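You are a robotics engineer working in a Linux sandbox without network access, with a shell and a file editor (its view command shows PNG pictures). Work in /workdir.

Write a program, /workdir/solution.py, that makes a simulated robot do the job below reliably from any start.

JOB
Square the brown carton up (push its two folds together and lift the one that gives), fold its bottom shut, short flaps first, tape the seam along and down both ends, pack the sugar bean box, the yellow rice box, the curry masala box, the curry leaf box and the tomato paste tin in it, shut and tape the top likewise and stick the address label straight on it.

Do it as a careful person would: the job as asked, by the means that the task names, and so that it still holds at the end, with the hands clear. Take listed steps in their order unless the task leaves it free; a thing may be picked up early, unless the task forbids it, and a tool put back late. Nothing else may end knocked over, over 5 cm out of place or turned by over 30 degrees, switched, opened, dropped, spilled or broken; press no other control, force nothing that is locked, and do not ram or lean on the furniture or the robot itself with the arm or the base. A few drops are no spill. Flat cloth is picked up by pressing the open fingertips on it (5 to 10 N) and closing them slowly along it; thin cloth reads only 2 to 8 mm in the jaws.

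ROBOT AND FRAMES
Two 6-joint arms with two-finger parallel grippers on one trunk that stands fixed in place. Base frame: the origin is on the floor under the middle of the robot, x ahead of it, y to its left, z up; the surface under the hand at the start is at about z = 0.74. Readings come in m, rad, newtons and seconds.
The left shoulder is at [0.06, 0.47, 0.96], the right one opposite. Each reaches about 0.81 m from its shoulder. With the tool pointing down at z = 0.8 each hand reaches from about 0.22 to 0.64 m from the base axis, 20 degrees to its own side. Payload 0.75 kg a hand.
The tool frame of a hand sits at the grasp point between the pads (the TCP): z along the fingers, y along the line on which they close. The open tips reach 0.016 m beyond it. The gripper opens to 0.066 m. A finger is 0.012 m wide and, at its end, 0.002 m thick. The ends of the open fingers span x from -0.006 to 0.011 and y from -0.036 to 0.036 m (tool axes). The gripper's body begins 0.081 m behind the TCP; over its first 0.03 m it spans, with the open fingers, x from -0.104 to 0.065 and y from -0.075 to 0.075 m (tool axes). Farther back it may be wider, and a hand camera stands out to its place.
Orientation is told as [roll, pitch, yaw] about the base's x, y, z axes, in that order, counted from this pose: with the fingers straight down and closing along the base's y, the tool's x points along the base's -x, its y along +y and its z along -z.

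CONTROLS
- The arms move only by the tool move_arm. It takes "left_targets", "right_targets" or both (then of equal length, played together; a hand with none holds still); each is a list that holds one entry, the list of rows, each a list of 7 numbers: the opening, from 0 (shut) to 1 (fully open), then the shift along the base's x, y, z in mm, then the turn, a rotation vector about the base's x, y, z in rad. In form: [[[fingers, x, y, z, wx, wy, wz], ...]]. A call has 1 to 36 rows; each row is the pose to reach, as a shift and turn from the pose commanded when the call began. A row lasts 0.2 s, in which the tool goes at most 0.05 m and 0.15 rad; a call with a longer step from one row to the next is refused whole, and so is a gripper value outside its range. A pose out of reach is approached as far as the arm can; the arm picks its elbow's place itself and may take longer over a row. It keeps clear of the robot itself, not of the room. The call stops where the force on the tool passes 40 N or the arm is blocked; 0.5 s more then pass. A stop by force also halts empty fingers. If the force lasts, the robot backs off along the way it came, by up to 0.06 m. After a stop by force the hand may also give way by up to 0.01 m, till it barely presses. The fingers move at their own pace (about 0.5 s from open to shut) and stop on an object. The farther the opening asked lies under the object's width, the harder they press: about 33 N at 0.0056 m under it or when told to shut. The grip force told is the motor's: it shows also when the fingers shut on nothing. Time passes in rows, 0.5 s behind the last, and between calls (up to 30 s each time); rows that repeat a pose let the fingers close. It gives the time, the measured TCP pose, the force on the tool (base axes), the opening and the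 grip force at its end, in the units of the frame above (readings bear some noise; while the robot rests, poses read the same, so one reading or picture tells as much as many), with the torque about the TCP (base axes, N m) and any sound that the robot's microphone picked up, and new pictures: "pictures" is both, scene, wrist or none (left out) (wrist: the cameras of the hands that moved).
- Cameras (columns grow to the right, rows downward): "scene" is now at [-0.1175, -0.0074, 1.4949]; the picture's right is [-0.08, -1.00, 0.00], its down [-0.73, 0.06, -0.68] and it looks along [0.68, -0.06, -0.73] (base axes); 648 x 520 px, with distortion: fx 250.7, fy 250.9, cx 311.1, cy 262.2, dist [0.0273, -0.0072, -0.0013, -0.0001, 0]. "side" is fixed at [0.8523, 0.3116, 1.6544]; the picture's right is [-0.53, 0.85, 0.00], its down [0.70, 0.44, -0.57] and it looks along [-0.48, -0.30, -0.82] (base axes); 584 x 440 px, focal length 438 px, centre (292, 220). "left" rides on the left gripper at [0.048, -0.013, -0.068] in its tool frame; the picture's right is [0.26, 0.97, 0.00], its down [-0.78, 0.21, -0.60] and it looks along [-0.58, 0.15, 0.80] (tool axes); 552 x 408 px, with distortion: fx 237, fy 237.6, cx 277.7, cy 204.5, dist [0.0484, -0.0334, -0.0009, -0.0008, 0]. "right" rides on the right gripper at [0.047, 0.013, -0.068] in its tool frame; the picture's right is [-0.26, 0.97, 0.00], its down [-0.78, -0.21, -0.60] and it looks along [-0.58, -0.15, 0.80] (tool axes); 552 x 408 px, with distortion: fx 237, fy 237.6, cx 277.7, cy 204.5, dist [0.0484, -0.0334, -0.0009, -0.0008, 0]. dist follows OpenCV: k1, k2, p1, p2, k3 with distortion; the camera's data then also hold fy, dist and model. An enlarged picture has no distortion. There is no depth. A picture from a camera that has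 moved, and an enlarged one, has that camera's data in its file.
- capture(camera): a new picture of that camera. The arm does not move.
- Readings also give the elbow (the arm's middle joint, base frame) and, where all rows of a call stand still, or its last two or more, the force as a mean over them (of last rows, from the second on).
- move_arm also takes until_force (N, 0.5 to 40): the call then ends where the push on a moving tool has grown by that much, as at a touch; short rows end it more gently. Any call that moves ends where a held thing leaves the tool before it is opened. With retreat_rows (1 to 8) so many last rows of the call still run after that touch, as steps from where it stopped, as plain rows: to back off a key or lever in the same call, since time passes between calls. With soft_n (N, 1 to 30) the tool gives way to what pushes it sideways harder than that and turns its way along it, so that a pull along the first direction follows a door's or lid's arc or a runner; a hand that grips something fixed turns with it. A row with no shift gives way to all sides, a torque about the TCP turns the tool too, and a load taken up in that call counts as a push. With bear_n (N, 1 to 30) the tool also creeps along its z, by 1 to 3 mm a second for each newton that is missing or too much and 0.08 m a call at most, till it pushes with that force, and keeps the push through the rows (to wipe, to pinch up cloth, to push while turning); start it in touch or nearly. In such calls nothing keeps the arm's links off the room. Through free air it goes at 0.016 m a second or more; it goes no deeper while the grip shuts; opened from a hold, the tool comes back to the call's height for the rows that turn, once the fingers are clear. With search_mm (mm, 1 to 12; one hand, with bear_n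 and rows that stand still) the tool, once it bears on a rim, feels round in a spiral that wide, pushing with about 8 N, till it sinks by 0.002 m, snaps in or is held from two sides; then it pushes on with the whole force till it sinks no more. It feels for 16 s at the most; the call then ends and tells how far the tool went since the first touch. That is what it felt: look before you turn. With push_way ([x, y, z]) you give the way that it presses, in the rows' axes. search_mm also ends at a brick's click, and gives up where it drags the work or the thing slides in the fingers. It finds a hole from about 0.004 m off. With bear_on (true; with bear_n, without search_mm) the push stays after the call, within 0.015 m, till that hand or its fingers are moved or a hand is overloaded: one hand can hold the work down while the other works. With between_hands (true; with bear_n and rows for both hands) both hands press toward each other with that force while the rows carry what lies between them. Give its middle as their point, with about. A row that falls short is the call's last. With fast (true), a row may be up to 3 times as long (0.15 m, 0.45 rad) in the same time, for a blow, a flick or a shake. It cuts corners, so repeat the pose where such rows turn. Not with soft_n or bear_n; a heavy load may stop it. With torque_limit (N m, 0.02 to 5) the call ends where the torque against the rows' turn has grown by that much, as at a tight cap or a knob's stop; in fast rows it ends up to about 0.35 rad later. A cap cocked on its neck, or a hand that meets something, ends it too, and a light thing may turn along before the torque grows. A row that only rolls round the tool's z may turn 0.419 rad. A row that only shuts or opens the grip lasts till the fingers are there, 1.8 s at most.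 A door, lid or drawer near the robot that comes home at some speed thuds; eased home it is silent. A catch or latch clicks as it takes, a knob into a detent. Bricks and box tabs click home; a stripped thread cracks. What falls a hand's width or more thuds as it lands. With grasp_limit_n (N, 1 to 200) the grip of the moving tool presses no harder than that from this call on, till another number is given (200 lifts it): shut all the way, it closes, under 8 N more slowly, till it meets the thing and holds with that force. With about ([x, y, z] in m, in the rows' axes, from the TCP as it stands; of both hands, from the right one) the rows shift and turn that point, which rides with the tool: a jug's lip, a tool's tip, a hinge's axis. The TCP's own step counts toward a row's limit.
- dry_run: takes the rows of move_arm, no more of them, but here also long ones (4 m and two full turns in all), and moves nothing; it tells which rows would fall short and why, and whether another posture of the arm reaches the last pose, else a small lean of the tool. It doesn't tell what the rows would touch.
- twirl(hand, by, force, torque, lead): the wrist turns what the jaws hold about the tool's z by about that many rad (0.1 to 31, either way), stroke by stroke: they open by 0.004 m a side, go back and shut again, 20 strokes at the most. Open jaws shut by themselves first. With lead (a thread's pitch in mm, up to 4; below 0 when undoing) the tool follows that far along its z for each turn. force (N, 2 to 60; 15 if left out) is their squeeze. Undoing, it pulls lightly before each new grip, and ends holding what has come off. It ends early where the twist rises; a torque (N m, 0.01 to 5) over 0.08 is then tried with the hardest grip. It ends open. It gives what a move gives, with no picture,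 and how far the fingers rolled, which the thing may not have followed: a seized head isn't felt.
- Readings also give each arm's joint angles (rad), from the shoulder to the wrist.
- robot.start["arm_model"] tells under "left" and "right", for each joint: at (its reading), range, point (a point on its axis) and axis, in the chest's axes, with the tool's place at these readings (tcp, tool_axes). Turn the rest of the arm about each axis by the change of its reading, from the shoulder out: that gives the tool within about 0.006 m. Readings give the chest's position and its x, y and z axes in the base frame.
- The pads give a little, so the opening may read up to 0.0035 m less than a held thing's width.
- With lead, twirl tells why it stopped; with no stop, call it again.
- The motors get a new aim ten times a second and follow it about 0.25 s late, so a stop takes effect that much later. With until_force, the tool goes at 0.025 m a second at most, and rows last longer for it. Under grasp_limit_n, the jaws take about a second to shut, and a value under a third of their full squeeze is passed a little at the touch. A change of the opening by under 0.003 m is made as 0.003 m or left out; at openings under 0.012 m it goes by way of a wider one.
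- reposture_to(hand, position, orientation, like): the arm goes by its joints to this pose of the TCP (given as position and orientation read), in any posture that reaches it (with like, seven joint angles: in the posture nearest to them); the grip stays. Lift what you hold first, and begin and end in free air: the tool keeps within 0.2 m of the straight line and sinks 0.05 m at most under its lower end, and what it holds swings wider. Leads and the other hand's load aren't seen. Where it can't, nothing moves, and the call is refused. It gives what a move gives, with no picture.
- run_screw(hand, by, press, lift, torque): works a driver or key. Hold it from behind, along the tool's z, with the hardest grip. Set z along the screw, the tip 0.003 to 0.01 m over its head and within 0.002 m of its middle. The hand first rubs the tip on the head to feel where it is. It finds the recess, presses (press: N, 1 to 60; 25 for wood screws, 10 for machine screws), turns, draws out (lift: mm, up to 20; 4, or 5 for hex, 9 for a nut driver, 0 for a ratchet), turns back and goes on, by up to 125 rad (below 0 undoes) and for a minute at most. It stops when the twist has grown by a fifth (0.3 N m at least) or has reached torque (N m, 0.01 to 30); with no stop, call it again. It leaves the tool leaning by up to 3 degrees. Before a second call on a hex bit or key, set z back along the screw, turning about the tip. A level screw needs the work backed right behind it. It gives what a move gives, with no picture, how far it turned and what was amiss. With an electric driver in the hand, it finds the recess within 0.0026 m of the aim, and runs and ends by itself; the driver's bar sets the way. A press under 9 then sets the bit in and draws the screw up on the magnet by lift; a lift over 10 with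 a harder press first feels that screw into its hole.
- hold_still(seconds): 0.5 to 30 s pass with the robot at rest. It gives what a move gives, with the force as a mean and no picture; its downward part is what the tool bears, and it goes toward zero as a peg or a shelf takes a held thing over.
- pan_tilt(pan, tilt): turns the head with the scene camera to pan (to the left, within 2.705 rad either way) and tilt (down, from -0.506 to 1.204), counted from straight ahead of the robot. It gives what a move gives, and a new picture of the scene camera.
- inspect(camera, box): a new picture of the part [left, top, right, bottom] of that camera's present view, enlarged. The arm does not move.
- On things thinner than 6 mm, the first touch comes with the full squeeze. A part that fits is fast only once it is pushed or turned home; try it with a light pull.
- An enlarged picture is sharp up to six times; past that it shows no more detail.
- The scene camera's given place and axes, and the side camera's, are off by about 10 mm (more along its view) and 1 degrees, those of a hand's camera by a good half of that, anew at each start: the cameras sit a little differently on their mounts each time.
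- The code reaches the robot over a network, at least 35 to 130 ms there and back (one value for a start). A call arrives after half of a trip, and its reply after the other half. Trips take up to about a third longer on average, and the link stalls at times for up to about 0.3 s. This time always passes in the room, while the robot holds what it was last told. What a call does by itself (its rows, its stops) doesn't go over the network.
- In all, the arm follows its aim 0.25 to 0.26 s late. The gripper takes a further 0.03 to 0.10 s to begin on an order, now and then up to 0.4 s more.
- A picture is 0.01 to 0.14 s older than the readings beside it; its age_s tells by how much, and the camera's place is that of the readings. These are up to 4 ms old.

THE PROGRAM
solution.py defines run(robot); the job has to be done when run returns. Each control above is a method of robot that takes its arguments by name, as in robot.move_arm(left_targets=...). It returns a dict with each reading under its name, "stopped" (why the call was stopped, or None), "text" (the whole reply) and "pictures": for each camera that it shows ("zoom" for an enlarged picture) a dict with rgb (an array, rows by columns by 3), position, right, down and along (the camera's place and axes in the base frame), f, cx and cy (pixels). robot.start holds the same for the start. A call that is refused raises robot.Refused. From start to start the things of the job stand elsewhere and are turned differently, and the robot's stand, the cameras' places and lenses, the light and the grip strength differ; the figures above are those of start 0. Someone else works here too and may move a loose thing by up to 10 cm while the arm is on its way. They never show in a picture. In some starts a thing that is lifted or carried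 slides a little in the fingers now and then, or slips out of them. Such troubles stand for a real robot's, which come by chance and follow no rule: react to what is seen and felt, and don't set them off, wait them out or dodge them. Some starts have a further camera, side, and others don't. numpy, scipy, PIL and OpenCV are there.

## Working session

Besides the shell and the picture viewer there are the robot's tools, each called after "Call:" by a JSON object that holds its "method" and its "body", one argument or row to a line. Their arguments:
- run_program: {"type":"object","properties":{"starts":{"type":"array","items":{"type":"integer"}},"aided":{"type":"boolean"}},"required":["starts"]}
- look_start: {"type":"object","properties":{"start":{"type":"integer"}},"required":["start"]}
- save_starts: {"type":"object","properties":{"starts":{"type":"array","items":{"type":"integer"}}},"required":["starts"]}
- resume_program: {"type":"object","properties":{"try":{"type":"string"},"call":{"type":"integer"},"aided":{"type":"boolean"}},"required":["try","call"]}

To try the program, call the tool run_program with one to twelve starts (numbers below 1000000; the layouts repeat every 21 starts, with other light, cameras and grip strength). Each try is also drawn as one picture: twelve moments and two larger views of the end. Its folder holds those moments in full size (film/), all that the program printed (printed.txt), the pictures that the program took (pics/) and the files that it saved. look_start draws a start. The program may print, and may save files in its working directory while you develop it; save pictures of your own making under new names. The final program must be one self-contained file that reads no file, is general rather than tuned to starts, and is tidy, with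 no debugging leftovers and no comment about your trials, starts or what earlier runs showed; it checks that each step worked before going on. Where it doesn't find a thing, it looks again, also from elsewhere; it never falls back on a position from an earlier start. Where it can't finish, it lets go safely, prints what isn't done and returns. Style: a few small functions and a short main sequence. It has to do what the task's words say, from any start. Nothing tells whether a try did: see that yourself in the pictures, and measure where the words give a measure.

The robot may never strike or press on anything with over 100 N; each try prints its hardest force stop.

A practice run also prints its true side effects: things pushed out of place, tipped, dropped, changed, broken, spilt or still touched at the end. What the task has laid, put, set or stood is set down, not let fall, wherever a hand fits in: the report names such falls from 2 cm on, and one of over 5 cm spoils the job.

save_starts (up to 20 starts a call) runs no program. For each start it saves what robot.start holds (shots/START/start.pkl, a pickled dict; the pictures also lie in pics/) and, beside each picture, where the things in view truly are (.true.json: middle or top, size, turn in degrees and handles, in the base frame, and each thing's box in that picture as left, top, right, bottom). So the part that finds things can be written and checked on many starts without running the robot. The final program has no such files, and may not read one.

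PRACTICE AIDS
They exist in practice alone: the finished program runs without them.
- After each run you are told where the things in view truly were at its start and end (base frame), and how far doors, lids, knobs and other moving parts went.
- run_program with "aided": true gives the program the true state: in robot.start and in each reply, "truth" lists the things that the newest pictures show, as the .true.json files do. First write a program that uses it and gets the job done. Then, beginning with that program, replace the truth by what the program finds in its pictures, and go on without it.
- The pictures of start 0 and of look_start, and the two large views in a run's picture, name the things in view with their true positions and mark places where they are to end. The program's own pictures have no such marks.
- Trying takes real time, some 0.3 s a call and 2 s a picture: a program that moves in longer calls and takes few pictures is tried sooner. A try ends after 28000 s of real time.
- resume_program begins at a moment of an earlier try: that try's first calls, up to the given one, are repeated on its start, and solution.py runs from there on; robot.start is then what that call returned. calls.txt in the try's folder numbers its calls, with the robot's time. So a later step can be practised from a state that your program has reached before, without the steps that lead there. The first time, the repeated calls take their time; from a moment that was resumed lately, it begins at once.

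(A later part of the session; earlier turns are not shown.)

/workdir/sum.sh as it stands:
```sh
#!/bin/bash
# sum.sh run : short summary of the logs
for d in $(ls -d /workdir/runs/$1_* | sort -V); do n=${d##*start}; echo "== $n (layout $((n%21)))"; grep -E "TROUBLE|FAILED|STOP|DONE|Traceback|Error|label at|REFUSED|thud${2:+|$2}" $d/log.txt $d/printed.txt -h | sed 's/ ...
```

Call:
{"method": "run_program", "body": {
  "starts": [120,130,123,126,112,113,114,115,116,117,118,119]
}}

```text
start 120: the program ran to its end; ended at 1277 s after 732 calls; force stops 0; side effects: none; picture: runs/107_start120/film.png
truly, at the start (base frame, m): sugar bean box middle [0.371, 0.172, 0.761], turned 0.0 degrees; brown carton inside top [0.455, -0.044, 0.828], turned -83.0 degrees; yellow rice box middle [0.377, 0.255, 0.761], turned 5.0 degrees; curry masala box middle [0.526, 0.137, 0.755], turned 1.0 degrees; curry leaf box middle [0.51, 0.327, 0.754], turned 44.0 degrees; tomato paste tin middle [0.352, -0.362, 0.759], turned -66.0 degrees; address label middle [0.7, 0.152, 0.815], turned -80.0 degrees; brown carton left bottom flap middle [0.406, -0.015, 0.749], turned to 0.0 degrees (shut 90.0, open 0.0); brown carton front bottom flap middle [0.406, -0.05, 0.742], turned to 0.0 degrees (shut 90.0, open 0.0); brown carton back bottom flap middle [0.427, -0.219, 0.752], turned to 0.0 degrees (shut 90.0, open 0.0); brown carton left wall middle [0.495, -0.004, 0.749], turned to 2.0 degrees (shut 90.0, open 0.0); brown carton right bottom flap middle [0.435, -0.253, 0.745], turned to -0.0 degrees (shut 90.0, open 0.0); brown carton back wall middle [0.52, -0.208, 0.752], turned to 178.0 degrees (shut 90.0, open 0.0); brown carton left top flap middle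 [0.585, 0.007, 0.749], turned to 0.0 degrees (shut 90.0, open 0.0)
truly, at the end (base frame, m): brown carton middle [0.362, -0.112, 0.792], turned 159.0 degrees; sugar bean box middle [0.314, -0.019, 0.768], turned 72.0 degrees; brown carton inside top [0.392, -0.031, 0.748], turned 159.0 degrees; yellow rice box middle [0.385, -0.036, 0.764], turned 69.0 degrees; curry masala box middle [0.315, -0.016, 0.804], turned 71.0 degrees; curry leaf box middle [0.395, -0.002, 0.799], turned -110.0 degrees; tomato paste tin middle [0.365, -0.076, 0.804], turned 3.0 degrees; address label middle [0.399, 0.011, 0.845], turned -111.0 degrees; red tape gun middle [0.577, -0.409, 0.769], turned 10.0 degrees; brown carton front top flap middle [0.377, -0.071, 0.843], turned to 90.0 degrees (shut 90.0, open 0.0); brown carton left top flap middle [0.463, -0.058, 0.839], turned to 90.0 degrees (shut 90.0, open 0.0)
truly, parts that move: brown carton left bottom flap turns from 90 (shut) to 0 (open) degrees: 0 at the start, -1.2 to 147.5 on the way, 89.7 at the end; brown carton front bottom flap turns from 90 (shut) to 0 (open) degrees: 0 at the start, -0.6 to 90.1 on the way, 90 at the end; brown carton back bottom flap turns from 90 (shut) to 0 (open) degrees: 0 at the start, -1.4 to 90.3 on the way, 90 at the end; brown carton left wall turns from 90 (shut) to 0 (open) degrees: 2 at the start, 2 to 135 on the way, 88.3 at the end; brown carton right bottom flap turns from 90 (shut) to 0 (open) degrees: -0 at the start, -1.1 to 151.9 on the way, 89.7 at the end; brown carton back wall turns from 90 (shut) to 0 (open) degrees: 178 at the start, 45 to 178 on the way, 91.7 at the end; brown carton left top flap turns from 90 (shut) to 0 (open) degrees: 0 at the start, 0 to 144.2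 on the way, 90 at the end; brown carton front top flap turns from 90 (shut) to 0 (open) degrees: 0 at the start, -63.6 to 90.3 on the way, 90 at the end

start 130: the program ran to its end; ended at 1065 s after 624 calls; force stops 1, the hardest at 40 N; side effects: none; picture: runs/107_start130/film.png
truly, at the start (base frame, m): brown carton middle [0.34, -0.025, 0.742], turned -70.0 degrees; sugar bean box middle [0.268, 0.277, 0.761], turned 145.0 degrees; brown carton inside top [0.298, -0.04, 0.828], turned -70.0 degrees; yellow rice box middle [0.376, 0.425, 0.761], turned -30.0 degrees; curry masala box middle [0.588, 0.07, 0.755], turned 70.0 degrees; curry leaf box middle [0.427, 0.285, 0.754], turned -133.0 degrees; tomato paste tin middle [0.271, -0.335, 0.759], turned -90.0 degrees; address label middle [0.56, 0.312, 0.815], turned -76.0 degrees; brown carton back wall middle [0.397, -0.184, 0.752], turned to 178.0 degrees (shut 90.0, open 0.0); brown carton left wall middle [0.328, 0.009, 0.749], turned to 2.0 degrees (shut 90.0, open 0.0); brown carton front bottom flap middle [0.251, -0.056, 0.742], turned to 0.0 degrees (shut 90.0, open 0.0); brown carton back bottom flap middle [0.309, -0.216, 0.752], turned to 0.0 degrees (shut 90.0, open 0.0); brown carton left bottom flap middle [0.243, -0.022, 0.749], turned to 0.0 degrees (shut 90.0, open 0.0); brown carton front top flap middle [0.428, 0.007, 0.742], turned to 0.0 degrees (shut 90.0, open 0.0); brown carton back top flap middle [0.485, -0.153, 0.752], turned to 0.0 degrees (shut 90.0, open 0.0); brown carton left top flap middle [0.412, 0.039, 0.749], turned to 0.0 degrees (shut 90.0, open 0.0)
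truly, at the end (base frame, m): brown carton middle [0.351, -0.12, 0.792], turned 158.0 degrees; sugar bean box middle [0.318, -0.015, 0.768], turned 70.0 degrees; brown carton inside top [0.384, -0.04, 0.748], turned 158.0 degrees; yellow rice box middle [0.389, -0.046, 0.766], turned -110.0 degrees; curry masala box middle [0.308, -0.019, 0.804], turned -108.0 degrees; curry leaf box middle [0.382, -0.011, 0.8], turned -111.0 degrees; tomato paste tin middle [0.356, -0.083, 0.805], turned -20.0 degrees; address label middle [0.392, 0.002, 0.845], turned -112.0 degrees; red tape gun middle [0.38, -0.418, 0.769], turned 8.0 degrees; label feeder middle [0.586, 0.318, 0.777], turned -76.0 degrees; brown carton front top flap middle [0.368, -0.08, 0.843], turned to 89.9 degrees (shut 90.0, open 0.0); brown carton left top flap middle [0.453, -0.07, 0.839], turned to 90.0 degrees (shut 90.0, open 0.0)
truly, parts that move: brown carton back wall turns from 90 (shut) to 0 (open) degrees: 178 at the start, 45 to 178 on the way, 92.2 at the end; brown carton left wall turns from 90 (shut) to 0 (open) degrees: 2 at the start, 2 to 135 on the way, 87.8 at the end; brown carton front bottom flap turns from 90 (shut) to 0 (open) degrees: 0 at the start, 0 to 90.1 on the way, 90 at the end; brown carton back bottom flap turns from 90 (shut) to 0 (open) degrees: 0 at the start, -0.4 to 90.3 on the way, 90 at the end; brown carton left bottom flap turns from 90 (shut) to 0 (open) degrees: 0 at the start, -2 to 150.7 on the way, 89.7 at the end; brown carton front top flap turns from 90 (shut) to 0 (open) degrees: 0 at the start, -63.1 to 90.3 on the way, 89.9 at the end; brown carton back top flap turns from 90 (shut) to 0 (open) degrees: 0 at the start, -64.1 to 90.3 on the way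, 90.3 at the end; brown carton left top flap turns from 90 (shut) to 0 (open) degrees: 0 at the start, 0 to 149.2 on the way, 90 at the end

start 123: the program ran to its end; ended at 988 s after 563 calls; force stops 0; side effects: none; picture: runs/107_start123/film.png
truly, at the start (base frame, m): brown carton middle [0.44, 0.067, 0.742], turned -79.0 degrees; sugar bean box middle [0.268, 0.264, 0.761], turned -16.0 degrees; brown carton inside top [0.396, 0.059, 0.828], turned -79.0 degrees; yellow rice box middle [0.427, 0.407, 0.761], turned -84.0 degrees; curry masala box middle [0.433, 0.28, 0.755], turned -14.0 degrees; curry leaf box middle [0.323, 0.384, 0.754], turned 66.0 degrees; tomato paste tin middle [0.246, -0.311, 0.759], turned -86.0 degrees; address label middle [0.666, 0.172, 0.815], turned -82.0 degrees; brown carton front bottom flap middle [0.348, 0.049, 0.742], turned to 0.0 degrees (shut 90.0, open 0.0); brown carton left bottom flap middle [0.345, 0.084, 0.749], turned to 0.0 degrees (shut 90.0, open 0.0); brown carton back bottom flap middle [0.381, -0.118, 0.752], turned to 0.0 degrees (shut 90.0, open 0.0); brown carton right bottom flap middle [0.392, -0.151, 0.745], turned to -0.0 degrees (shut 90.0, open 0.0); brown carton left wall middle [0.433, 0.102, 0.749], turned to 2.0 degrees (shut 90.0, open 0.0); brown carton back wall middle [0.473, -0.099, 0.752], turned to 178.0 degrees (shut 90.0, open 0.0); brown carton left top flap middle [0.521, 0.12, 0.749], turned to 0.0 degrees (shut 90.0, open 0.0); brown carton front top flap middle [0.532, 0.086, 0.742], turned to 0.0 degrees (shut 90.0, open 0.0)
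truly, at the end (base frame, m): brown carton middle [0.362, -0.111, 0.792], turned 159.0 degrees; sugar bean box middle [0.327, -0.005, 0.768], turned -113.0 degrees; brown carton inside top [0.394, -0.03, 0.748], turned 159.0 degrees; yellow rice box middle [0.394, -0.034, 0.766], turned -111.0 degrees; curry masala box middle [0.321, -0.007, 0.804], turned -109.0 degrees; curry leaf box middle [0.394, -0.003, 0.801], turned -111.0 degrees; tomato paste tin middle [0.366, -0.067, 0.805], turned -16.0 degrees; address label middle [0.403, 0.014, 0.845], turned -111.0 degrees; red tape gun middle [0.487, -0.292, 0.769], turned 20.0 degrees; brown carton front top flap middle [0.378, -0.07, 0.843], turned to 89.8 degrees (shut 90.0, open 0.0); brown carton left top flap middle [0.464, -0.059, 0.839], turned to 90.0 degrees (shut 90.0, open 0.0)
truly, parts that move: brown carton front bottom flap turns from 90 (shut) to 0 (open) degrees: 0 at the start, -1.2 to 90.3 on the way, 90 at the end; brown carton left bottom flap turns from 90 (shut) to 0 (open) degrees: 0 at the start, -2.2 to 144.8 on the way, 89.7 at the end; brown carton back bottom flap turns from 90 (shut) to 0 (open) degrees: 0 at the start, -1.5 to 90.3 on the way, 90 at the end; brown carton right bottom flap turns from 90 (shut) to 0 (open) degrees: -0 at the start, -1.1 to 154.1 on the way, 89.7 at the end; brown carton left wall turns from 90 (shut) to 0 (open) degrees: 2 at the start, 2 to 135 on the way, 87.8 at the end; brown carton back wall turns from 90 (shut) to 0 (open) degrees: 178 at the start, 45 to 178 on the way, 92.2 at the end; brown carton left top flap turns from 90 (shut) to 0 (open) degrees: 0 at the start, 0 to 147.2 on the way, 90 at the end; brown carton front top flap turns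 from 90 (shut) to 0 (open) degrees: 0 at the start, -64.2 to 90.3 on the way, 89.8 at the end

start 126: the program ran to its end; ended at 1085 s after 601 calls; force stops 0; side effects: none; picture: runs/107_start126/film.png
truly, at the start (base frame, m): brown carton middle [0.35, -0.03, 0.742], turned -81.0 degrees; sugar bean box middle [0.329, 0.158, 0.761], turned 20.0 degrees; brown carton inside top [0.306, -0.037, 0.828], turned -81.0 degrees; yellow rice box middle [0.282, 0.334, 0.761], turned -127.0 degrees; curry masala box middle [0.521, 0.071, 0.755], turned 15.0 degrees; curry leaf box middle [0.45, 0.199, 0.754], turned -3.0 degrees; tomato paste tin middle [0.252, -0.398, 0.759], turned -117.0 degrees; address label middle [0.581, 0.266, 0.815], turned -123.0 degrees; brown carton left bottom flap middle [0.255, -0.01, 0.749], turned to 0.0 degrees (shut 90.0, open 0.0); brown carton front bottom flap middle [0.257, -0.045, 0.742], turned to 0.0 degrees (shut 90.0, open 0.0); brown carton left wall middle [0.344, 0.005, 0.749], turned to 2.0 degrees (shut 90.0, open 0.0); brown carton back bottom flap middle [0.285, -0.213, 0.752], turned to 0.0 degrees (shut 90.0, open 0.0); brown carton left top flap middle [0.433, 0.02, 0.749], turned to 0.0 degrees (shut 90.0, open 0.0); brown carton back wall middle [0.378, -0.197, 0.752], turned to 178.0 degrees (shut 90.0, open 0.0); label feeder middle [0.603, 0.251, 0.777], turned -123.0 degrees; brown carton front top flap middle [0.442, -0.014, 0.742], turned to 0.0 degrees (shut 90.0, open 0.0)
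truly, at the end (base frame, m): brown carton middle [0.348, -0.117, 0.792], turned 159.0 degrees; sugar bean box middle [0.304, -0.008, 0.768], turned 72.0 degrees; yellow rice box middle [0.378, -0.039, 0.764], turned -111.0 degrees; curry masala box middle [0.306, -0.011, 0.804], turned -109.0 degrees; curry leaf box middle [0.378, -0.011, 0.799], turned 69.0 degrees; tomato paste tin middle [0.351, -0.078, 0.804], turned -47.0 degrees; address label middle [0.385, 0.006, 0.845], turned -110.0 degrees; red tape gun middle [0.439, -0.389, 0.769], turned 17.0 degrees; brown carton front top flap middle [0.363, -0.076, 0.843], turned to 89.9 degrees (shut 90.0, open 0.0); label feeder middle [0.603, 0.251, 0.777], turned -123.0 degrees; brown carton left top flap middle [0.449, -0.064, 0.839], turned to 90.0 degrees (shut 90.0, open 0.0)
truly, parts that move: brown carton left bottom flap turns from 90 (shut) to 0 (open) degrees: 0 at the start, -3.2 to 142.5 on the way, 89.7 at the end; brown carton front bottom flap turns from 90 (shut) to 0 (open) degrees: 0 at the start, -1.5 to 90.3 on the way, 90 at the end; brown carton left wall turns from 90 (shut) to 0 (open) degrees: 2 at the start, 2 to 135 on the way, 87.8 at the end; brown carton back bottom flap turns from 90 (shut) to 0 (open) degrees: 0 at the start, -1.4 to 90.3 on the way, 90 at the end; brown carton left top flap turns from 90 (shut) to 0 (open) degrees: 0 at the start, 0 to 147.9 on the way, 90 at the end; brown carton back wall turns from 90 (shut) to 0 (open) degrees: 178 at the start, 45 to 178 on the way, 92.2 at the end; brown carton front top flap turns from 90 (shut) to 0 (open) degrees: 0 at the start, -63.6 to 90.3 on the way, 89.9 at the end; brown carton back top flap turns from 90 (shut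) to 0 (open) degrees: 0 at the start, -63.9 to 90.3 on the way, 90.3 at the end

start 112: the program ran to its end; ended at 1062 s after 605 calls; force stops 0; side effects: none; picture: runs/107_start112/film.png
truly, at the start (base frame, m): brown carton middle [0.361, 0.025, 0.742], turned -100.0 degrees; sugar bean box middle [0.283, 0.276, 0.761], turned 15.0 degrees; brown carton inside top [0.317, 0.033, 0.828], turned -100.0 degrees; yellow rice box middle [0.401, 0.445, 0.761], turned -36.0 degrees; curry masala box middle [0.582, 0.083, 0.755], turned 99.0 degrees; curry leaf box middle [0.467, 0.272, 0.754], turned -73.0 degrees; tomato paste tin middle [0.269, -0.307, 0.759], turned -114.0 degrees; address label middle [0.589, 0.342, 0.815], turned -94.0 degrees; label feeder middle [0.615, 0.34, 0.777], turned -94.0 degrees; brown carton back bottom flap middle [0.239, -0.125, 0.752], turned to 0.0 degrees (shut 90.0, open 0.0); brown carton back wall middle [0.331, -0.142, 0.752], turned to 178.0 degrees (shut 90.0, open 0.0); brown carton front bottom flap middle [0.269, 0.042, 0.742], turned to 0.0 degrees (shut 90.0, open 0.0); brown carton left bottom flap middle [0.279, 0.076, 0.749], turned to 0.0 degrees (shut 90.0, open 0.0); brown carton right bottom flap middle [0.236, -0.16, 0.745], turned to -0.0 degrees (shut 90.0, open 0.0); brown carton left wall middle [0.368, 0.06, 0.749], turned to 2.0 degrees (shut 90.0, open 0.0); brown carton right wall middle [0.325, -0.177, 0.745], turned to 2.0 degrees (shut 90.0, open 0.0)
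truly, at the end (base frame, m): brown carton middle [0.36, -0.11, 0.792], turned 159.0 degrees; sugar bean box middle [0.32, -0.001, 0.768], turned 71.0 degrees; brown carton inside top [0.392, -0.03, 0.748], turned 159.0 degrees; yellow rice box middle [0.389, -0.036, 0.764], turned -112.0 degrees; curry masala box middle [0.318, -0.009, 0.804], turned 69.0 degrees; curry leaf box middle [0.394, -0.006, 0.799], turned -112.0 degrees; tomato paste tin middle [0.365, -0.071, 0.804], turned -47.0 degrees; address label middle [0.401, 0.013, 0.845], turned -112.0 degrees; red tape gun middle [0.496, -0.338, 0.769], turned 12.0 degrees; label feeder middle [0.615, 0.34, 0.777], turned -94.0 degrees; brown carton front top flap middle [0.376, -0.07, 0.843], turned to 89.9 degrees (shut 90.0, open 0.0); brown carton left top flap middle [0.462, -0.059, 0.839], turned to 90.0 degrees (shut 90.0, open 0.0)
truly, parts that move: brown carton back bottom flap turns from 90 (shut) to 0 (open) degrees: 0 at the start, -1 to 90.3 on the way, 90 at the end; brown carton back wall turns from 90 (shut) to 0 (open) degrees: 178 at the start, 45 to 178 on the way, 92.2 at the end; brown carton front bottom flap turns from 90 (shut) to 0 (open) degrees: 0 at the start, -0.2 to 90.3 on the way, 90 at the end; brown carton left bottom flap turns from 90 (shut) to 0 (open) degrees: 0 at the start, -3.2 to 147.7 on the way, 89.7 at the end; brown carton right bottom flap turns from 90 (shut) to 0 (open) degrees: -0 at the start, -1.9 to 151.9 on the way, 89.7 at the end; brown carton left wall turns from 90 (shut) to 0 (open) degrees: 2 at the start, 2 to 95.1 on the way, 87.8 at the end; brown carton right wall turns from 90 (shut) to 0 (open) degrees: 2 at the start, 2 to 135 on the way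, 87.8 at the end; brown carton back top flap turns from 90 (shut) to 0 (open) degrees: 0 at the start, -60.6 to 90.3 on the way, 90.3 at the end

start 113: the program ran to its end; ended at 984 s after 547 calls; force stops 0; side effects: none; picture: runs/107_start113/film.png
truly, at the start (base frame, m): brown carton middle [0.389, 0.07, 0.742], turned -80.0 degrees; sugar bean box middle [0.267, 0.268, 0.761], turned 173.0 degrees; brown carton inside top [0.345, 0.062, 0.828], turned -80.0 degrees; yellow rice box middle [0.32, 0.43, 0.761], turned 132.0 degrees; curry masala box middle [0.472, 0.276, 0.755], turned 118.0 degrees; curry leaf box middle [0.504, 0.394, 0.754], turned 63.0 degrees; tomato paste tin middle [0.271, -0.285, 0.759], turned -90.0 degrees; address label middle [0.591, 0.3, 0.815], turned -90.0 degrees; brown carton front bottom flap middle [0.296, 0.053, 0.742], turned to 0.0 degrees (shut 90.0, open 0.0); brown carton left bottom flap middle [0.294, 0.088, 0.749], turned to 0.0 degrees (shut 90.0, open 0.0); brown carton left wall middle [0.382, 0.104, 0.749], turned to 2.0 degrees (shut 90.0, open 0.0); brown carton back bottom flap middle [0.326, -0.114, 0.752], turned to 0.0 degrees (shut 90.0, open 0.0); brown carton back wall middle [0.419, -0.097, 0.752], turned to 178.0 degrees (shut 90.0, open 0.0); brown carton right bottom flap middle [0.336, -0.148, 0.745], turned to -0.0 degrees (shut 90.0, open 0.0); brown carton right wall middle [0.425, -0.132, 0.745], turned to 2.0 degrees (shut 90.0, open 0.0); brown carton front top flap middle [0.481, 0.086, 0.742], turned to 0.0 degrees (shut 90.0, open 0.0)
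truly, at the end (base frame, m): brown carton middle [0.359, -0.112, 0.792], turned 159.0 degrees; sugar bean box middle [0.317, -0.005, 0.768], turned 71.0 degrees; brown carton inside top [0.39, -0.031, 0.748], turned 159.0 degrees; yellow rice box middle [0.388, -0.033, 0.764], turned 69.0 degrees; curry masala box middle [0.315, -0.011, 0.804], turned 71.0 degrees; curry leaf box middle [0.39, -0.006, 0.799], turned -111.0 degrees; tomato paste tin middle [0.364, -0.071, 0.804], turned -21.0 degrees; address label middle [0.401, 0.011, 0.845], turned -110.0 degrees; red tape gun middle [0.423, -0.333, 0.769], turned 8.0 degrees; brown carton front top flap middle [0.375, -0.072, 0.843], turned to 90.0 degrees (shut 90.0, open 0.0); label feeder middle [0.617, 0.3, 0.777], turned -90.0 degrees; brown carton left top flap middle [0.46, -0.059, 0.839], turned to 90.0 degrees (shut 90.0, open 0.0)
truly, parts that move: brown carton front bottom flap turns from 90 (shut) to 0 (open) degrees: 0 at the start, -1.4 to 90.3 on the way, 90 at the end; brown carton left bottom flap turns from 90 (shut) to 0 (open) degrees: 0 at the start, -2.2 to 143 on the way, 89.7 at the end; brown carton left wall turns from 90 (shut) to 0 (open) degrees: 2 at the start, 2 to 95 on the way, 87.8 at the end; brown carton back bottom flap turns from 90 (shut) to 0 (open) degrees: 0 at the start, -1.5 to 90.3 on the way, 90 at the end; brown carton back wall turns from 90 (shut) to 0 (open) degrees: 178 at the start, 45 to 178 on the way, 92.2 at the end; brown carton right bottom flap turns from 90 (shut) to 0 (open) degrees: -0 at the start, -1.7 to 158.3 on the way, 89.7 at the end; brown carton right wall turns from 90 (shut) to 0 (open) degrees: 2 at the start, 2 to 135 on the way, 87.8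 at the end; brown carton front top flap turns from 90 (shut) to 0 (open) degrees: 0 at the start, -64.1 to 90.3 on the way, 90 at the end

start 114: the program ran to its end; ended at 1034 s after 582 calls; force stops 0; side effects: none; picture: runs/107_start114/film.png
truly, at the start (base frame, m): brown carton middle [0.499, 0.018, 0.742], turned -96.0 degrees; sugar bean box middle [0.403, 0.212, 0.761], turned 164.0 degrees; brown carton inside top [0.455, 0.022, 0.828], turned -96.0 degrees; yellow rice box middle [0.307, 0.378, 0.761], turned 59.0 degrees; curry masala box middle [0.443, 0.353, 0.755], turned -50.0 degrees; curry leaf box middle [0.577, 0.324, 0.754], turned 99.0 degrees; tomato paste tin middle [0.314, -0.283, 0.759], turned -123.0 degrees; address label middle [0.688, 0.211, 0.815], turned -108.0 degrees; brown carton back bottom flap middle [0.388, -0.141, 0.752], turned to 0.0 degrees (shut 90.0, open 0.0); brown carton front bottom flap middle [0.406, 0.028, 0.742], turned to 0.0 degrees (shut 90.0, open 0.0); brown carton back wall middle [0.481, -0.151, 0.752], turned to 178.0 degrees (shut 90.0, open 0.0); brown carton left bottom flap middle [0.414, 0.062, 0.749], turned to 0.0 degrees (shut 90.0, open 0.0); brown carton left wall middle [0.503, 0.052, 0.749], turned to 2.0 degrees (shut 90.0, open 0.0); brown carton back top flap middle [0.574, -0.162, 0.752], turned to 0.0 degrees (shut 90.0, open 0.0); brown carton front top flap middle [0.593, 0.007, 0.742], turned to 0.0 degrees (shut 90.0, open 0.0); red tape gun middle [0.425, -0.352, 0.769], turned 12.0 degrees
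truly, at the end (base frame, m): brown carton middle [0.361, -0.119, 0.792], turned 159.0 degrees; sugar bean box middle [0.321, -0.011, 0.768], turned 73.0 degrees; brown carton inside top [0.392, -0.037, 0.748], turned 159.0 degrees; yellow rice box middle [0.396, -0.036, 0.764], turned 70.0 degrees; curry masala box middle [0.318, -0.011, 0.804], turned -108.0 degrees; curry leaf box middle [0.391, -0.012, 0.799], turned -110.0 degrees; tomato paste tin middle [0.369, -0.076, 0.804], turned -53.0 degrees; address label middle [0.402, 0.005, 0.845], turned -110.0 degrees; red tape gun middle [0.435, -0.352, 0.769], turned 11.0 degrees; brown carton front top flap middle [0.376, -0.078, 0.843], turned to 90.2 degrees (shut 90.0, open 0.0); brown carton left top flap middle [0.462, -0.066, 0.837], turned to 92.8 degrees (shut 90.0, open 0.0)
truly, parts that move: brown carton back bottom flap turns from 90 (shut) to 0 (open) degrees: 0 at the start, -1.5 to 90.4 on the way, 90 at the end; brown carton front bottom flap turns from 90 (shut) to 0 (open) degrees: 0 at the start, -0.9 to 90.3 on the way, 90 at the end; brown carton back wall turns from 90 (shut) to 0 (open) degrees: 178 at the start, 45 to 178 on the way, 92.2 at the end; brown carton left bottom flap turns from 90 (shut) to 0 (open) degrees: 0 at the start, -1.1 to 144.6 on the way, 89.7 at the end; brown carton left wall turns from 90 (shut) to 0 (open) degrees: 2 at the start, 2 to 135 on the way, 87.8 at the end; brown carton back top flap turns from 90 (shut) to 0 (open) degrees: 0 at the start, -62.6 to 90.3 on the way, 90.3 at the end; brown carton front top flap turns from 90 (shut) to 0 (open) degrees: 0 at the start, -62.9 to 90.4 on the way, 90.2 at the end; brown carton right bottom flap turns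 from 90 (shut) to 0 (open) degrees: -0 at the start, -0 to 157.3 on the way, 89.7 at the end

start 115: the program ran to its end; ended at 664 s after 390 calls; force stops 0; side effects: none; picture: runs/107_start115/film.png
truly, at the start (base frame, m): brown carton middle [0.336, 0.034, 0.742], turned -99.0 degrees; sugar bean box middle [0.259, 0.241, 0.761], turned 100.0 degrees; brown carton inside top [0.292, 0.041, 0.828], turned -99.0 degrees; yellow rice box middle [0.412, 0.359, 0.761], turned 23.0 degrees; curry masala box middle [0.549, 0.122, 0.755], turned -90.0 degrees; curry leaf box middle [0.425, 0.263, 0.754], turned 8.0 degrees; tomato paste tin middle [0.266, -0.374, 0.759], turned -97.0 degrees; address label middle [0.546, 0.312, 0.815], turned -83.0 degrees; brown carton back wall middle [0.309, -0.133, 0.752], turned to 178.0 degrees (shut 90.0, open 0.0); brown carton back top flap middle [0.401, -0.148, 0.752], turned to 0.0 degrees (shut 90.0, open 0.0); brown carton left wall middle [0.341, 0.069, 0.749], turned to 2.0 degrees (shut 90.0, open 0.0); brown carton front top flap middle [0.428, 0.019, 0.742], turned to 0.0 degrees (shut 90.0, open 0.0); brown carton left top flap middle [0.43, 0.055, 0.749], turned to 0.0 degrees (shut 90.0, open 0.0); brown carton back bottom flap middle [0.216, -0.118, 0.752], turned to 0.0 degrees (shut 90.0, open 0.0); brown carton front bottom flap middle [0.243, 0.049, 0.742], turned to 0.0 degrees (shut 90.0, open 0.0); brown carton left bottom flap middle [0.252, 0.083, 0.749], turned to 0.0 degrees (shut 90.0, open 0.0)
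truly, at the end (base frame, m): brown carton middle [0.354, -0.112, 0.792], turned 157.0 degrees; sugar bean box middle [0.323, -0.007, 0.768], turned 73.0 degrees; brown carton inside top [0.387, -0.032, 0.748], turned 157.0 degrees; yellow rice box middle [0.388, -0.035, 0.765], turned 68.0 degrees; curry masala box middle [0.576, 0.041, 0.755], turned -88.0 degrees; curry leaf box middle [0.425, 0.263, 0.754], turned 8.0 degrees; tomato paste tin middle [0.266, -0.374, 0.759], turned -97.0 degrees; address label middle [0.546, 0.312, 0.815], turned -83.0 degrees; red tape gun middle [0.454, -0.349, 0.769], turned 21.0 degrees; brown carton front top flap middle [0.345, -0.134, 0.879], turned to -34.1 degrees (shut 90.0, open 0.0); label feeder middle [0.572, 0.315, 0.777], turned -83.0 degrees; brown carton back top flap middle [0.424, 0.073, 0.879], turned to -33.6 degrees (shut 90.0, open 0.0); brown carton left top flap middle [0.497, -0.077, 0.882], turned to 0.0 degrees (shut 90.0, open 0.0); brown carton right top flap middle [0.272, 0.016, 0.882], turned to 0.2 degrees (shut 90.0, open 0.0)
truly, parts that move: brown carton back wall turns from 90 (shut) to 0 (open) degrees: 178 at the start, 45 to 178 on the way, 92.2 at the end; brown carton back top flap turns from 90 (shut) to 0 (open) degrees: 0 at the start, -61.5 to 1.6 on the way, -33.6 at the end; brown carton left wall turns from 90 (shut) to 0 (open) degrees: 2 at the start, 2 to 135 on the way, 87.8 at the end; brown carton front top flap turns from 90 (shut) to 0 (open) degrees: 0 at the start, -63.1 to 2.4 on the way, -34.1 at the end; brown carton left top flap turns from 90 (shut) to 0 (open) degrees: 0 at the start, 0 to 0 on the way, 0 at the end; brown carton back bottom flap turns from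 90 (shut) to 0 (open) degrees: 0 at the start, -1.5 to 90.4 on the way, 90.2 at the end; brown carton front bottom flap turns from 90 (shut) to 0 (open) degrees: 0 at the start, -1.1 to 90.3 on the way, 90.1 at the end; brown carton left bottom flap turns from 90 (shut) to 0 (open) degrees: 0 at the start, -2.1 to 147.4 on the way, 89.9 at the end
FAILED packing the goods there is no room to grip the curry masala box

start 116: the program ran to its end; ended at 978 s after 552 calls; force stops 0; side effects: none; picture: runs/107_start116/film.png
truly, at the start (base frame, m): brown carton middle [0.376, 0.075, 0.742], turned -90.0 degrees; sugar bean box middle [0.261, 0.299, 0.761], turned -174.0 degrees; brown carton inside top [0.331, 0.075, 0.828], turned -90.0 degrees; yellow rice box middle [0.339, 0.416, 0.761], turned -121.0 degrees; curry masala box middle [0.463, 0.358, 0.755], turned 91.0 degrees; curry leaf box middle [0.564, 0.127, 0.754], turned -107.0 degrees; tomato paste tin middle [0.271, -0.285, 0.759], turned -90.0 degrees; address label middle [0.591, 0.3, 0.815], turned -90.0 degrees; brown carton back wall middle [0.376, -0.095, 0.752], turned to 178.0 degrees (shut 90.0, open 0.0); brown carton back bottom flap middle [0.282, -0.095, 0.752], turned to 0.0 degrees (shut 90.0, open 0.0); brown carton right wall middle [0.376, -0.13, 0.745], turned to 2.0 degrees (shut 90.0, open 0.0); brown carton back top flap middle [0.47, -0.095, 0.752], turned to 0.0 degrees (shut 90.0, open 0.0); brown carton right bottom flap middle [0.286, -0.13, 0.745], turned to -0.0 degrees (shut 90.0, open 0.0); brown carton front bottom flap middle [0.282, 0.075, 0.742], turned to 0.0 degrees (shut 90.0, open 0.0); brown carton left wall middle [0.376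, 0.11, 0.749], turned to 2.0 degrees (shut 90.0, open 0.0); brown carton right top flap middle [0.466, -0.13, 0.745], turned to -0.0 degrees (shut 90.0, open 0.0)
truly, at the end (base frame, m): brown carton middle [0.364, -0.11, 0.792], turned 159.0 degrees; sugar bean box middle [0.326, -0.001, 0.768], turned -110.0 degrees; brown carton inside top [0.395, -0.029, 0.748], turned 159.0 degrees; yellow rice box middle [0.398, -0.031, 0.766], turned -110.0 degrees; curry masala box middle [0.326, -0.004, 0.804], turned 70.0 degrees; curry leaf box middle [0.397, -0.001, 0.801], turned -113.0 degrees; tomato paste tin middle [0.369, -0.073, 0.805], turned -20.0 degrees; address label middle [0.405, 0.013, 0.845], turned -111.0 degrees; red tape gun middle [0.42, -0.333, 0.769], turned 9.0 degrees; brown carton front top flap middle [0.38, -0.07, 0.843], turned to 90.1 degrees (shut 90.0, open 0.0); label feeder middle [0.617, 0.3, 0.777], turned -90.0 degrees; brown carton left top flap middle [0.465, -0.057, 0.839], turned to 90.0 degrees (shut 90.0, open 0.0)
truly, parts that move: brown carton back wall turns from 90 (shut) to 0 (open) degrees: 178 at the start, 45 to 178 on the way, 92.2 at the end; brown carton back bottom flap turns from 90 (shut) to 0 (open) degrees: 0 at the start, -1.5 to 90.3 on the way, 90 at the end; brown carton right wall turns from 90 (shut) to 0 (open) degrees: 2 at the start, 2 to 135 on the way, 87.8 at the end; brown carton back top flap turns from 90 (shut) to 0 (open) degrees: 0 at the start, -62 to 90.3 on the way, 90.3 at the end; brown carton right bottom flap turns from 90 (shut) to 0 (open) degrees: -0 at the start, -1.1 to 151.9 on the way, 89.7 at the end; brown carton front bottom flap turns from 90 (shut) to 0 (open) degrees: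 0 at the start, -1.5 to 90.3 on the way, 90 at the end; brown carton left wall turns from 90 (shut) to 0 (open) degrees: 2 at the start, 2 to 94.5 on the way, 87.8 at the end; brown carton right top flap turns from 90 (shut) to 0 (open) degrees: -0 at the start, -0 to 104 on the way, 90 at the end

start 117: the program ran to its end; ended at 953 s after 571 calls; force stops 1, the hardest at 40 N; side effects: none; picture: runs/107_start117/film.png
truly, at the start (base frame, m): brown carton middle [0.384, 0.025, 0.742], turned -75.0 degrees; sugar bean box middle [0.33, 0.243, 0.761], turned -27.0 degrees; brown carton inside top [0.341, 0.013, 0.828], turned -75.0 degrees; yellow rice box middle [0.536, 0.292, 0.761], turned 116.0 degrees; curry masala box middle [0.584, 0.138, 0.755], turned 106.0 degrees; curry leaf box middle [0.411, 0.38, 0.754], turned 128.0 degrees; tomato paste tin middle [0.317, -0.329, 0.759], turned -53.0 degrees; address label middle [0.648, 0.272, 0.815], turned -79.0 degrees; brown carton back bottom flap middle [0.337, -0.163, 0.752], turned to 0.0 degrees (shut 90.0, open 0.0); brown carton back wall middle [0.427, -0.139, 0.752], turned to 178.0 degrees (shut 90.0, open 0.0); brown carton front bottom flap middle [0.293, 0.001, 0.742], turned to 0.0 degrees (shut 90.0, open 0.0); brown carton left bottom flap middle [0.288, 0.036, 0.749], turned to 0.0 degrees (shut 90.0, open 0.0); brown carton right bottom flap middle [0.35, -0.196, 0.745], turned to -0.0 degrees (shut 90.0, open 0.0); brown carton left wall middle [0.375, 0.059, 0.749], turned to 2.0 degrees (shut 90.0, open 0.0); brown carton right wall middle [0.437, -0.173, 0.745], turned to 2.0 degrees (shut 90.0, open 0.0); brown carton back top flap middle [0.518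, -0.115, 0.752], turned to 0.0 degrees (shut 90.0, open 0.0)
truly, at the end (base frame, m): brown carton middle [0.358, -0.109, 0.792], turned 157.0 degrees; sugar bean box middle [0.322, -0.006, 0.768], turned -111.0 degrees; brown carton inside top [0.392, -0.029, 0.748], turned 157.0 degrees; yellow rice box middle [0.391, -0.039, 0.764], turned 68.0 degrees; curry masala box middle [0.314, -0.012, 0.804], turned 71.0 degrees; curry leaf box middle [0.394, 0.0, 0.799], turned -112.0 degrees; tomato paste tin middle [0.363, -0.073, 0.804], turned 17.0 degrees; address label middle [0.401, 0.011, 0.845], turned -113.0 degrees; red tape gun middle [0.447, -0.38, 0.769], turned 21.0 degrees; brown carton front top flap middle [0.375, -0.069, 0.843], turned to 89.9 degrees (shut 90.0, open 0.0); brown carton left top flap middle [0.463, -0.06, 0.839], turned to 90.0 degrees (shut 90.0, open 0.0)
truly, parts that move: brown carton back bottom flap turns from 90 (shut) to 0 (open) degrees: 0 at the start, -1.5 to 90.3 on the way, 90 at the end; brown carton back wall turns from 90 (shut) to 0 (open) degrees: 178 at the start, 45 to 178 on the way, 91.2 at the end; brown carton front bottom flap turns from 90 (shut) to 0 (open) degrees: 0 at the start, -1.5 to 90.2 on the way, 90 at the end; brown carton left bottom flap turns from 90 (shut) to 0 (open) degrees: 0 at the start, -2.4 to 152.7 on the way, 89.7 at the end; brown carton right bottom flap turns from 90 (shut) to 0 (open) degrees: -0 at the start, -1.1 to 147.6 on the way, 89.7 at the end; brown carton left wall turns from 90 (shut) to 0 (open) degrees: 2 at the start, 2 to 94.8 on the way, 88.8 at the end; brown carton right wall turns from 90 (shut) to 0 (open) degrees: 2 at the start, 2 to 135 on the way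, 88.8 at the end; brown carton back top flap turns from 90 (shut) to 0 (open) degrees: 0 at the start, -62.4 to 90.3 on the way, 90.3 at the end

start 118: the program ran to its end; ended at 1007 s after 566 calls; force stops 0; side effects: none; picture: runs/107_start118/film.png
truly, at the start (base frame, m): sugar bean box middle [0.49, 0.284, 0.761], turned 83.0 degrees; brown carton inside top [0.335, -0.043, 0.828], turned -91.0 degrees; yellow rice box middle [0.336, 0.194, 0.761], turned 5.0 degrees; curry masala box middle [0.58, 0.117, 0.755], turned 121.0 degrees; curry leaf box middle [0.6, -0.086, 0.754], turned 79.0 degrees; tomato paste tin middle [0.289, -0.435, 0.759], turned 74.0 degrees; address label middle [0.697, 0.195, 0.815], turned -67.0 degrees; brown carton back bottom flap middle [0.283, -0.212, 0.752], turned to 0.0 degrees (shut 90.0, open 0.0); brown carton back wall middle [0.377, -0.214, 0.752], turned to 178.0 degrees (shut 90.0, open 0.0); brown carton front bottom flap middle [0.285, -0.042, 0.742], turned to 0.0 degrees (shut 90.0, open 0.0); brown carton left bottom flap middle [0.29, -0.007, 0.749], turned to 0.0 degrees (shut 90.0, open 0.0); brown carton left wall middle [0.38, -0.009, 0.749], turned to 2.0 degrees (shut 90.0, open 0.0); brown carton right bottom flap middle [0.286, -0.247, 0.745], turned to -0.0 degrees (shut 90.0, open 0.0); brown carton right wall middle [0.376, -0.249, 0.745], turned to 2.0 degrees (shut 90.0, open 0.0); brown carton back top flap middle [0.47, -0.215, 0.752], turned to 0.0 degrees (shut 90.0, open 0.0); brown carton front top flap middle [0.473, -0.045, 0.742], turned to 0.0 degrees (shut 90.0, open 0.0)
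truly, at the end (base frame, m): brown carton middle [0.356, -0.115, 0.792], turned 158.0 degrees; sugar bean box middle [0.319, -0.017, 0.768], turned 67.0 degrees; brown carton inside top [0.389, -0.035, 0.748], turned 158.0 degrees; yellow rice box middle [0.388, -0.048, 0.766], turned 67.0 degrees; curry masala box middle [0.313, -0.014, 0.804], turned 71.0 degrees; curry leaf box middle [0.386, -0.005, 0.8], turned 68.0 degrees; tomato paste tin middle [0.359, -0.075, 0.805], turned 143.0 degrees; address label middle [0.399, 0.007, 0.845], turned -113.0 degrees; red tape gun middle [0.501, -0.411, 0.769], turned 25.0 degrees; brown carton front top flap middle [0.372, -0.075, 0.843], turned to 89.9 degrees (shut 90.0, open 0.0); brown carton left top flap middle [0.459, -0.065, 0.839], turned to 90.0 degrees (shut 90.0, open 0.0)
truly, parts that move: brown carton back bottom flap turns from 90 (shut) to 0 (open) degrees: 0 at the start, -0.9 to 90.3 on the way, 90 at the end; brown carton back wall turns from 90 (shut) to 0 (open) degrees: 178 at the start, 45 to 178 on the way, 92.1 at the end; brown carton front bottom flap turns from 90 (shut) to 0 (open) degrees: 0 at the start, -0.4 to 90 on the way, 90 at the end; brown carton left bottom flap turns from 90 (shut) to 0 (open) degrees: 0 at the start, -1.2 to 150 on the way, 89.7 at the end; brown carton left wall turns from 90 (shut) to 0 (open) degrees: 2 at the start, 2 to 93.6 on the way, 87.9 at the end; brown carton right bottom flap turns from 90 (shut) to 0 (open) degrees: -0 at the start, -1.1 to 150.8 on the way, 89.7 at the end; brown carton right wall turns from 90 (shut) to 0 (open) degrees: 2 at the start, 2 to 135 on the way, 87.9 at the end; brown carton back top flap turns from 90 (shut)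 to 0 (open) degrees: 0 at the start, -62.9 to 90.3 on the way, 90.3 at the end

start 119: the program ran to its end; ended at 930 s after 545 calls; force stops 0; side effects: none; picture: runs/107_start119/film.png
truly, at the start (base frame, m): brown carton middle [0.426, 0.108, 0.742], turned -92.0 degrees; sugar bean box middle [0.353, 0.316, 0.761], turned 13.0 degrees; brown carton inside top [0.381, 0.109, 0.828], turned -92.0 degrees; yellow rice box middle [0.361, 0.446, 0.761], turned 88.0 degrees; curry masala box middle [0.631, 0.117, 0.755], turned -144.0 degrees; curry leaf box middle [0.463, 0.393, 0.754], turned 88.0 degrees; tomato paste tin middle [0.258, -0.256, 0.759], turned -29.0 degrees; address label middle [0.563, 0.413, 0.815], turned -73.0 degrees; brown carton back bottom flap middle [0.328, -0.059, 0.752], turned to 0.0 degrees (shut 90.0, open 0.0); brown carton front bottom flap middle [0.332, 0.11, 0.742], turned to 0.0 degrees (shut 90.0, open 0.0); brown carton back wall middle [0.421, -0.062, 0.752], turned to 178.0 degrees (shut 90.0, open 0.0); brown carton left bottom flap middle [0.337, 0.145, 0.749], turned to 0.0 degrees (shut 90.0, open 0.0); brown carton left wall middle [0.427, 0.143, 0.749], turned to 2.0 degrees (shut 90.0, open 0.0); brown carton back top flap middle [0.515, -0.064, 0.752], turned to 0.0 degrees (shut 90.0, open 0.0); label feeder middle [0.588, 0.42, 0.777], turned -73.0 degrees; brown carton front top flap middle [0.52, 0.105, 0.742], turned to 0.0 degrees (shut 90.0, open 0.0)
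truly, at the end (base frame, m): brown carton middle [0.358, -0.114, 0.792], turned 158.0 degrees; sugar bean box middle [0.312, -0.008, 0.768], turned 74.0 degrees; brown carton inside top [0.39, -0.033, 0.748], turned 158.0 degrees; yellow rice box middle [0.382, -0.034, 0.764], turned 69.0 degrees; curry masala box middle [0.317, -0.008, 0.804], turned 71.0 degrees; curry leaf box middle [0.397, -0.007, 0.799], turned 70.0 degrees; tomato paste tin middle [0.363, -0.075, 0.804], turned 40.0 degrees; address label middle [0.398, 0.009, 0.845], turned -111.0 degrees; red tape gun middle [0.517, -0.304, 0.769], turned 15.0 degrees; label feeder middle [0.588, 0.42, 0.777], turned -73.0 degrees; brown carton front top flap middle [0.374, -0.073, 0.843], turned to 89.8 degrees (shut 90.0, open 0.0); brown carton left top flap middle [0.46, -0.062, 0.839], turned to 90.0 degrees (shut 90.0, open 0.0)
truly, parts that move: brown carton back bottom flap turns from 90 (shut) to 0 (open) degrees: 0 at the start, -1.5 to 90.3 on the way, 90 at the end; brown carton front bottom flap turns from 90 (shut) to 0 (open) degrees: 0 at the start, -0.7 to 90.3 on the way, 90 at the end; brown carton back wall turns from 90 (shut) to 0 (open) degrees: 178 at the start, 45 to 178 on the way, 92.1 at the end; brown carton left bottom flap turns from 90 (shut) to 0 (open) degrees: 0 at the start, -0.8 to 150.7 on the way, 89.7 at the end; brown carton left wall turns from 90 (shut) to 0 (open) degrees: 2 at the start, 2 to 135 on the way, 87.9 at the end; brown carton back top flap turns from 90 (shut) to 0 (open) degrees: 0 at the start, -62 to 90.3 on the way, 90.3 at the end; brown carton front top flap turns from 90 (shut) to 0 (open) degrees: 0 at the start, -62.9 to 90.3 on the way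, 89.8 at the end; brown carton left top flap turns from 90 (shut) to 0 (open) degrees: 0 at the start, 0 to 146.9 on the way, 90 at the end
```

```bash
cd /workdir && ./sum.sh 107 "aside|room" 14
```

```text
== 112 (layout 7)
room [ 0.3486 -0.0574 -1.7464] [0.02   0.02   0.0873] []
label at (array([0.0007, 0.043 ]), np.float64(-0.5)) 1.0
DONE
== 113 (layout 8)
room [ 0.405  -0.0111 -1.3844] [-0.02    0.02   -0.1745] []
label at (array([-0.002 ,  0.0427]), np.float64(0.1)) 1.0
DONE
== 114 (layout 9)
room [ 0.4906 -0.0688 -1.6848] [-0.04    0.06   -0.0873] ['sugar bean box']
aside [0.5    0.44   2.0717] 0.025
[218]  STOP stopped in row 5 (right hand): the held thing left the tool
[218] TROUBLE stopped in row 5 (right hand): the held thing left the tool take:1546 shift:393
[307] REFUSED reposture_to it found no way there; nothing moved
[474] REFUSED reposture_to it found no way there; nothing moved
label at (array([-0.002 ,  0.0433]), np.float64(0.1)) 1.0
DONE
== 115 (layout 10)
room [ 0.3271 -0.0468 -1.7271] [0.04   0.     0.1745] []
[350] TROUBLE the curry masala box was not where it had been seen put_in:2033 pick:1972
[361] TROUBLE there is no room to grip the curry masala box put_in:2033 pick:1961
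[370] TROUBLE there is no room to grip the curry masala box put_in:2033 pick:1961
[379] TROUBLE there is no room to grip the curry masala box put_in:2033 pick:1961
[388] TROUBLE there is no room to grip the curry masala box put_in:2033 pick:1961
[389] TROUBLE there is no room to grip the curry masala box pack:2050
FAILED packing the goods there is no room to grip the curry masala box
FAILED packing the goods there is no room to grip the curry masala box
== 116 (layout 11)
room [ 0.3751 -0.0129 -1.5707] [0. 0. 0.] []
[361] TROUBLE the curry leaf box was not where it had been seen put_in:2033 pick:1972
label at (array([-0.0009,  0.0431]), np.float64(-0.2)) 1.0
DONE
== 117 (layout 12)
[18] REFUSED reposture_to it found no way there; nothing moved
room [ 0.4075 -0.0585 -1.3072] [-0.04  0.02  0.  ] []
[253]  STOP stopped in row 3 (right hand): the force on the tool passed its limit at 40 N 
[331] TROUBLE the yellow rice box was not where it had been seen put_in:2033 pick:1972
label at (array([0.0018, 0.0401]), np.float64(0.1)) 1.0
DONE
== 118 (layout 13)
room [ 0.3797 -0.1284 -1.5831] [0. 0. 0.] []
label at (array([-0.0001,  0.0423]), np.float64(-0.4)) 1.0
DONE
== 119 (layout 14)
room [ 0.4253  0.0224 -1.6038] [0. 0. 0.] []
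label at (array([0.0014, 0.0415]), np.float64(-0.2)) 1.0
DONE
== 120 (layout 15)
room [ 0.5079 -0.1197 -1.4423] [ 0.      0.02   -0.0873] ['curry masala box']
aside [ 0.52    0.22   -0.0132] 0.028
[300] TROUBLE the tape does not run down both ends tape_shut:1719 check_tape:1686
aside [0.38   0.38   0.9039] 0.027
label at (array([0.0062, 0.0426]), np.float64(-1.0)) 1.0
DONE
== 123 (layout 18)
room [ 0.4556 -0.0175 -1.3789] [-0.04    0.04   -0.0873] ['curry masala box']
aside [0.54   0.36   2.8885] 0.027
label at (array([0.0009, 0.0439]), np.float64(-0.0)) 1.0
DONE
== 126 (layout 0)
room [ 0.3686 -0.1085 -1.3941] [ 0.      0.02   -0.0873] ['sugar bean box', 'curry masala box']
aside [0.36   0.28   1.1419] 0.027
aside [ 0.48    0.34   -0.5091] 0.025
[229]  STOP stopped in row 1 (right hand): the held thing left the tool
[229] TROUBLE stopped in row 1 (right hand): the held thing left the tool take:1547 sweep:384
[434]  STOP stopped in row 6 (right hand): the held thing left the tool
[434] TROUBLE stopped in row 6 (right hand): the held thing left the tool put_in:2033 pick:1984
label at (array([0.0029, 0.0411]), np.float64(0.5)) 1.0
DONE
== 130 (layout 4)
room [ 0.3702 -0.1035 -1.2187] [ 0.02    0.06   -0.1745] []
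aside [0.5    0.2    2.7864] 0.027
[396] TROUBLE there is no room to put the curry masala box in put_in:2038
[560]  STOP stopped in row 3 (right hand): the force on the tool passed its limit at 40 N 
label at (array([0.0016, 0.0407]), np.float64(-0.3)) 1.0
DONE
```

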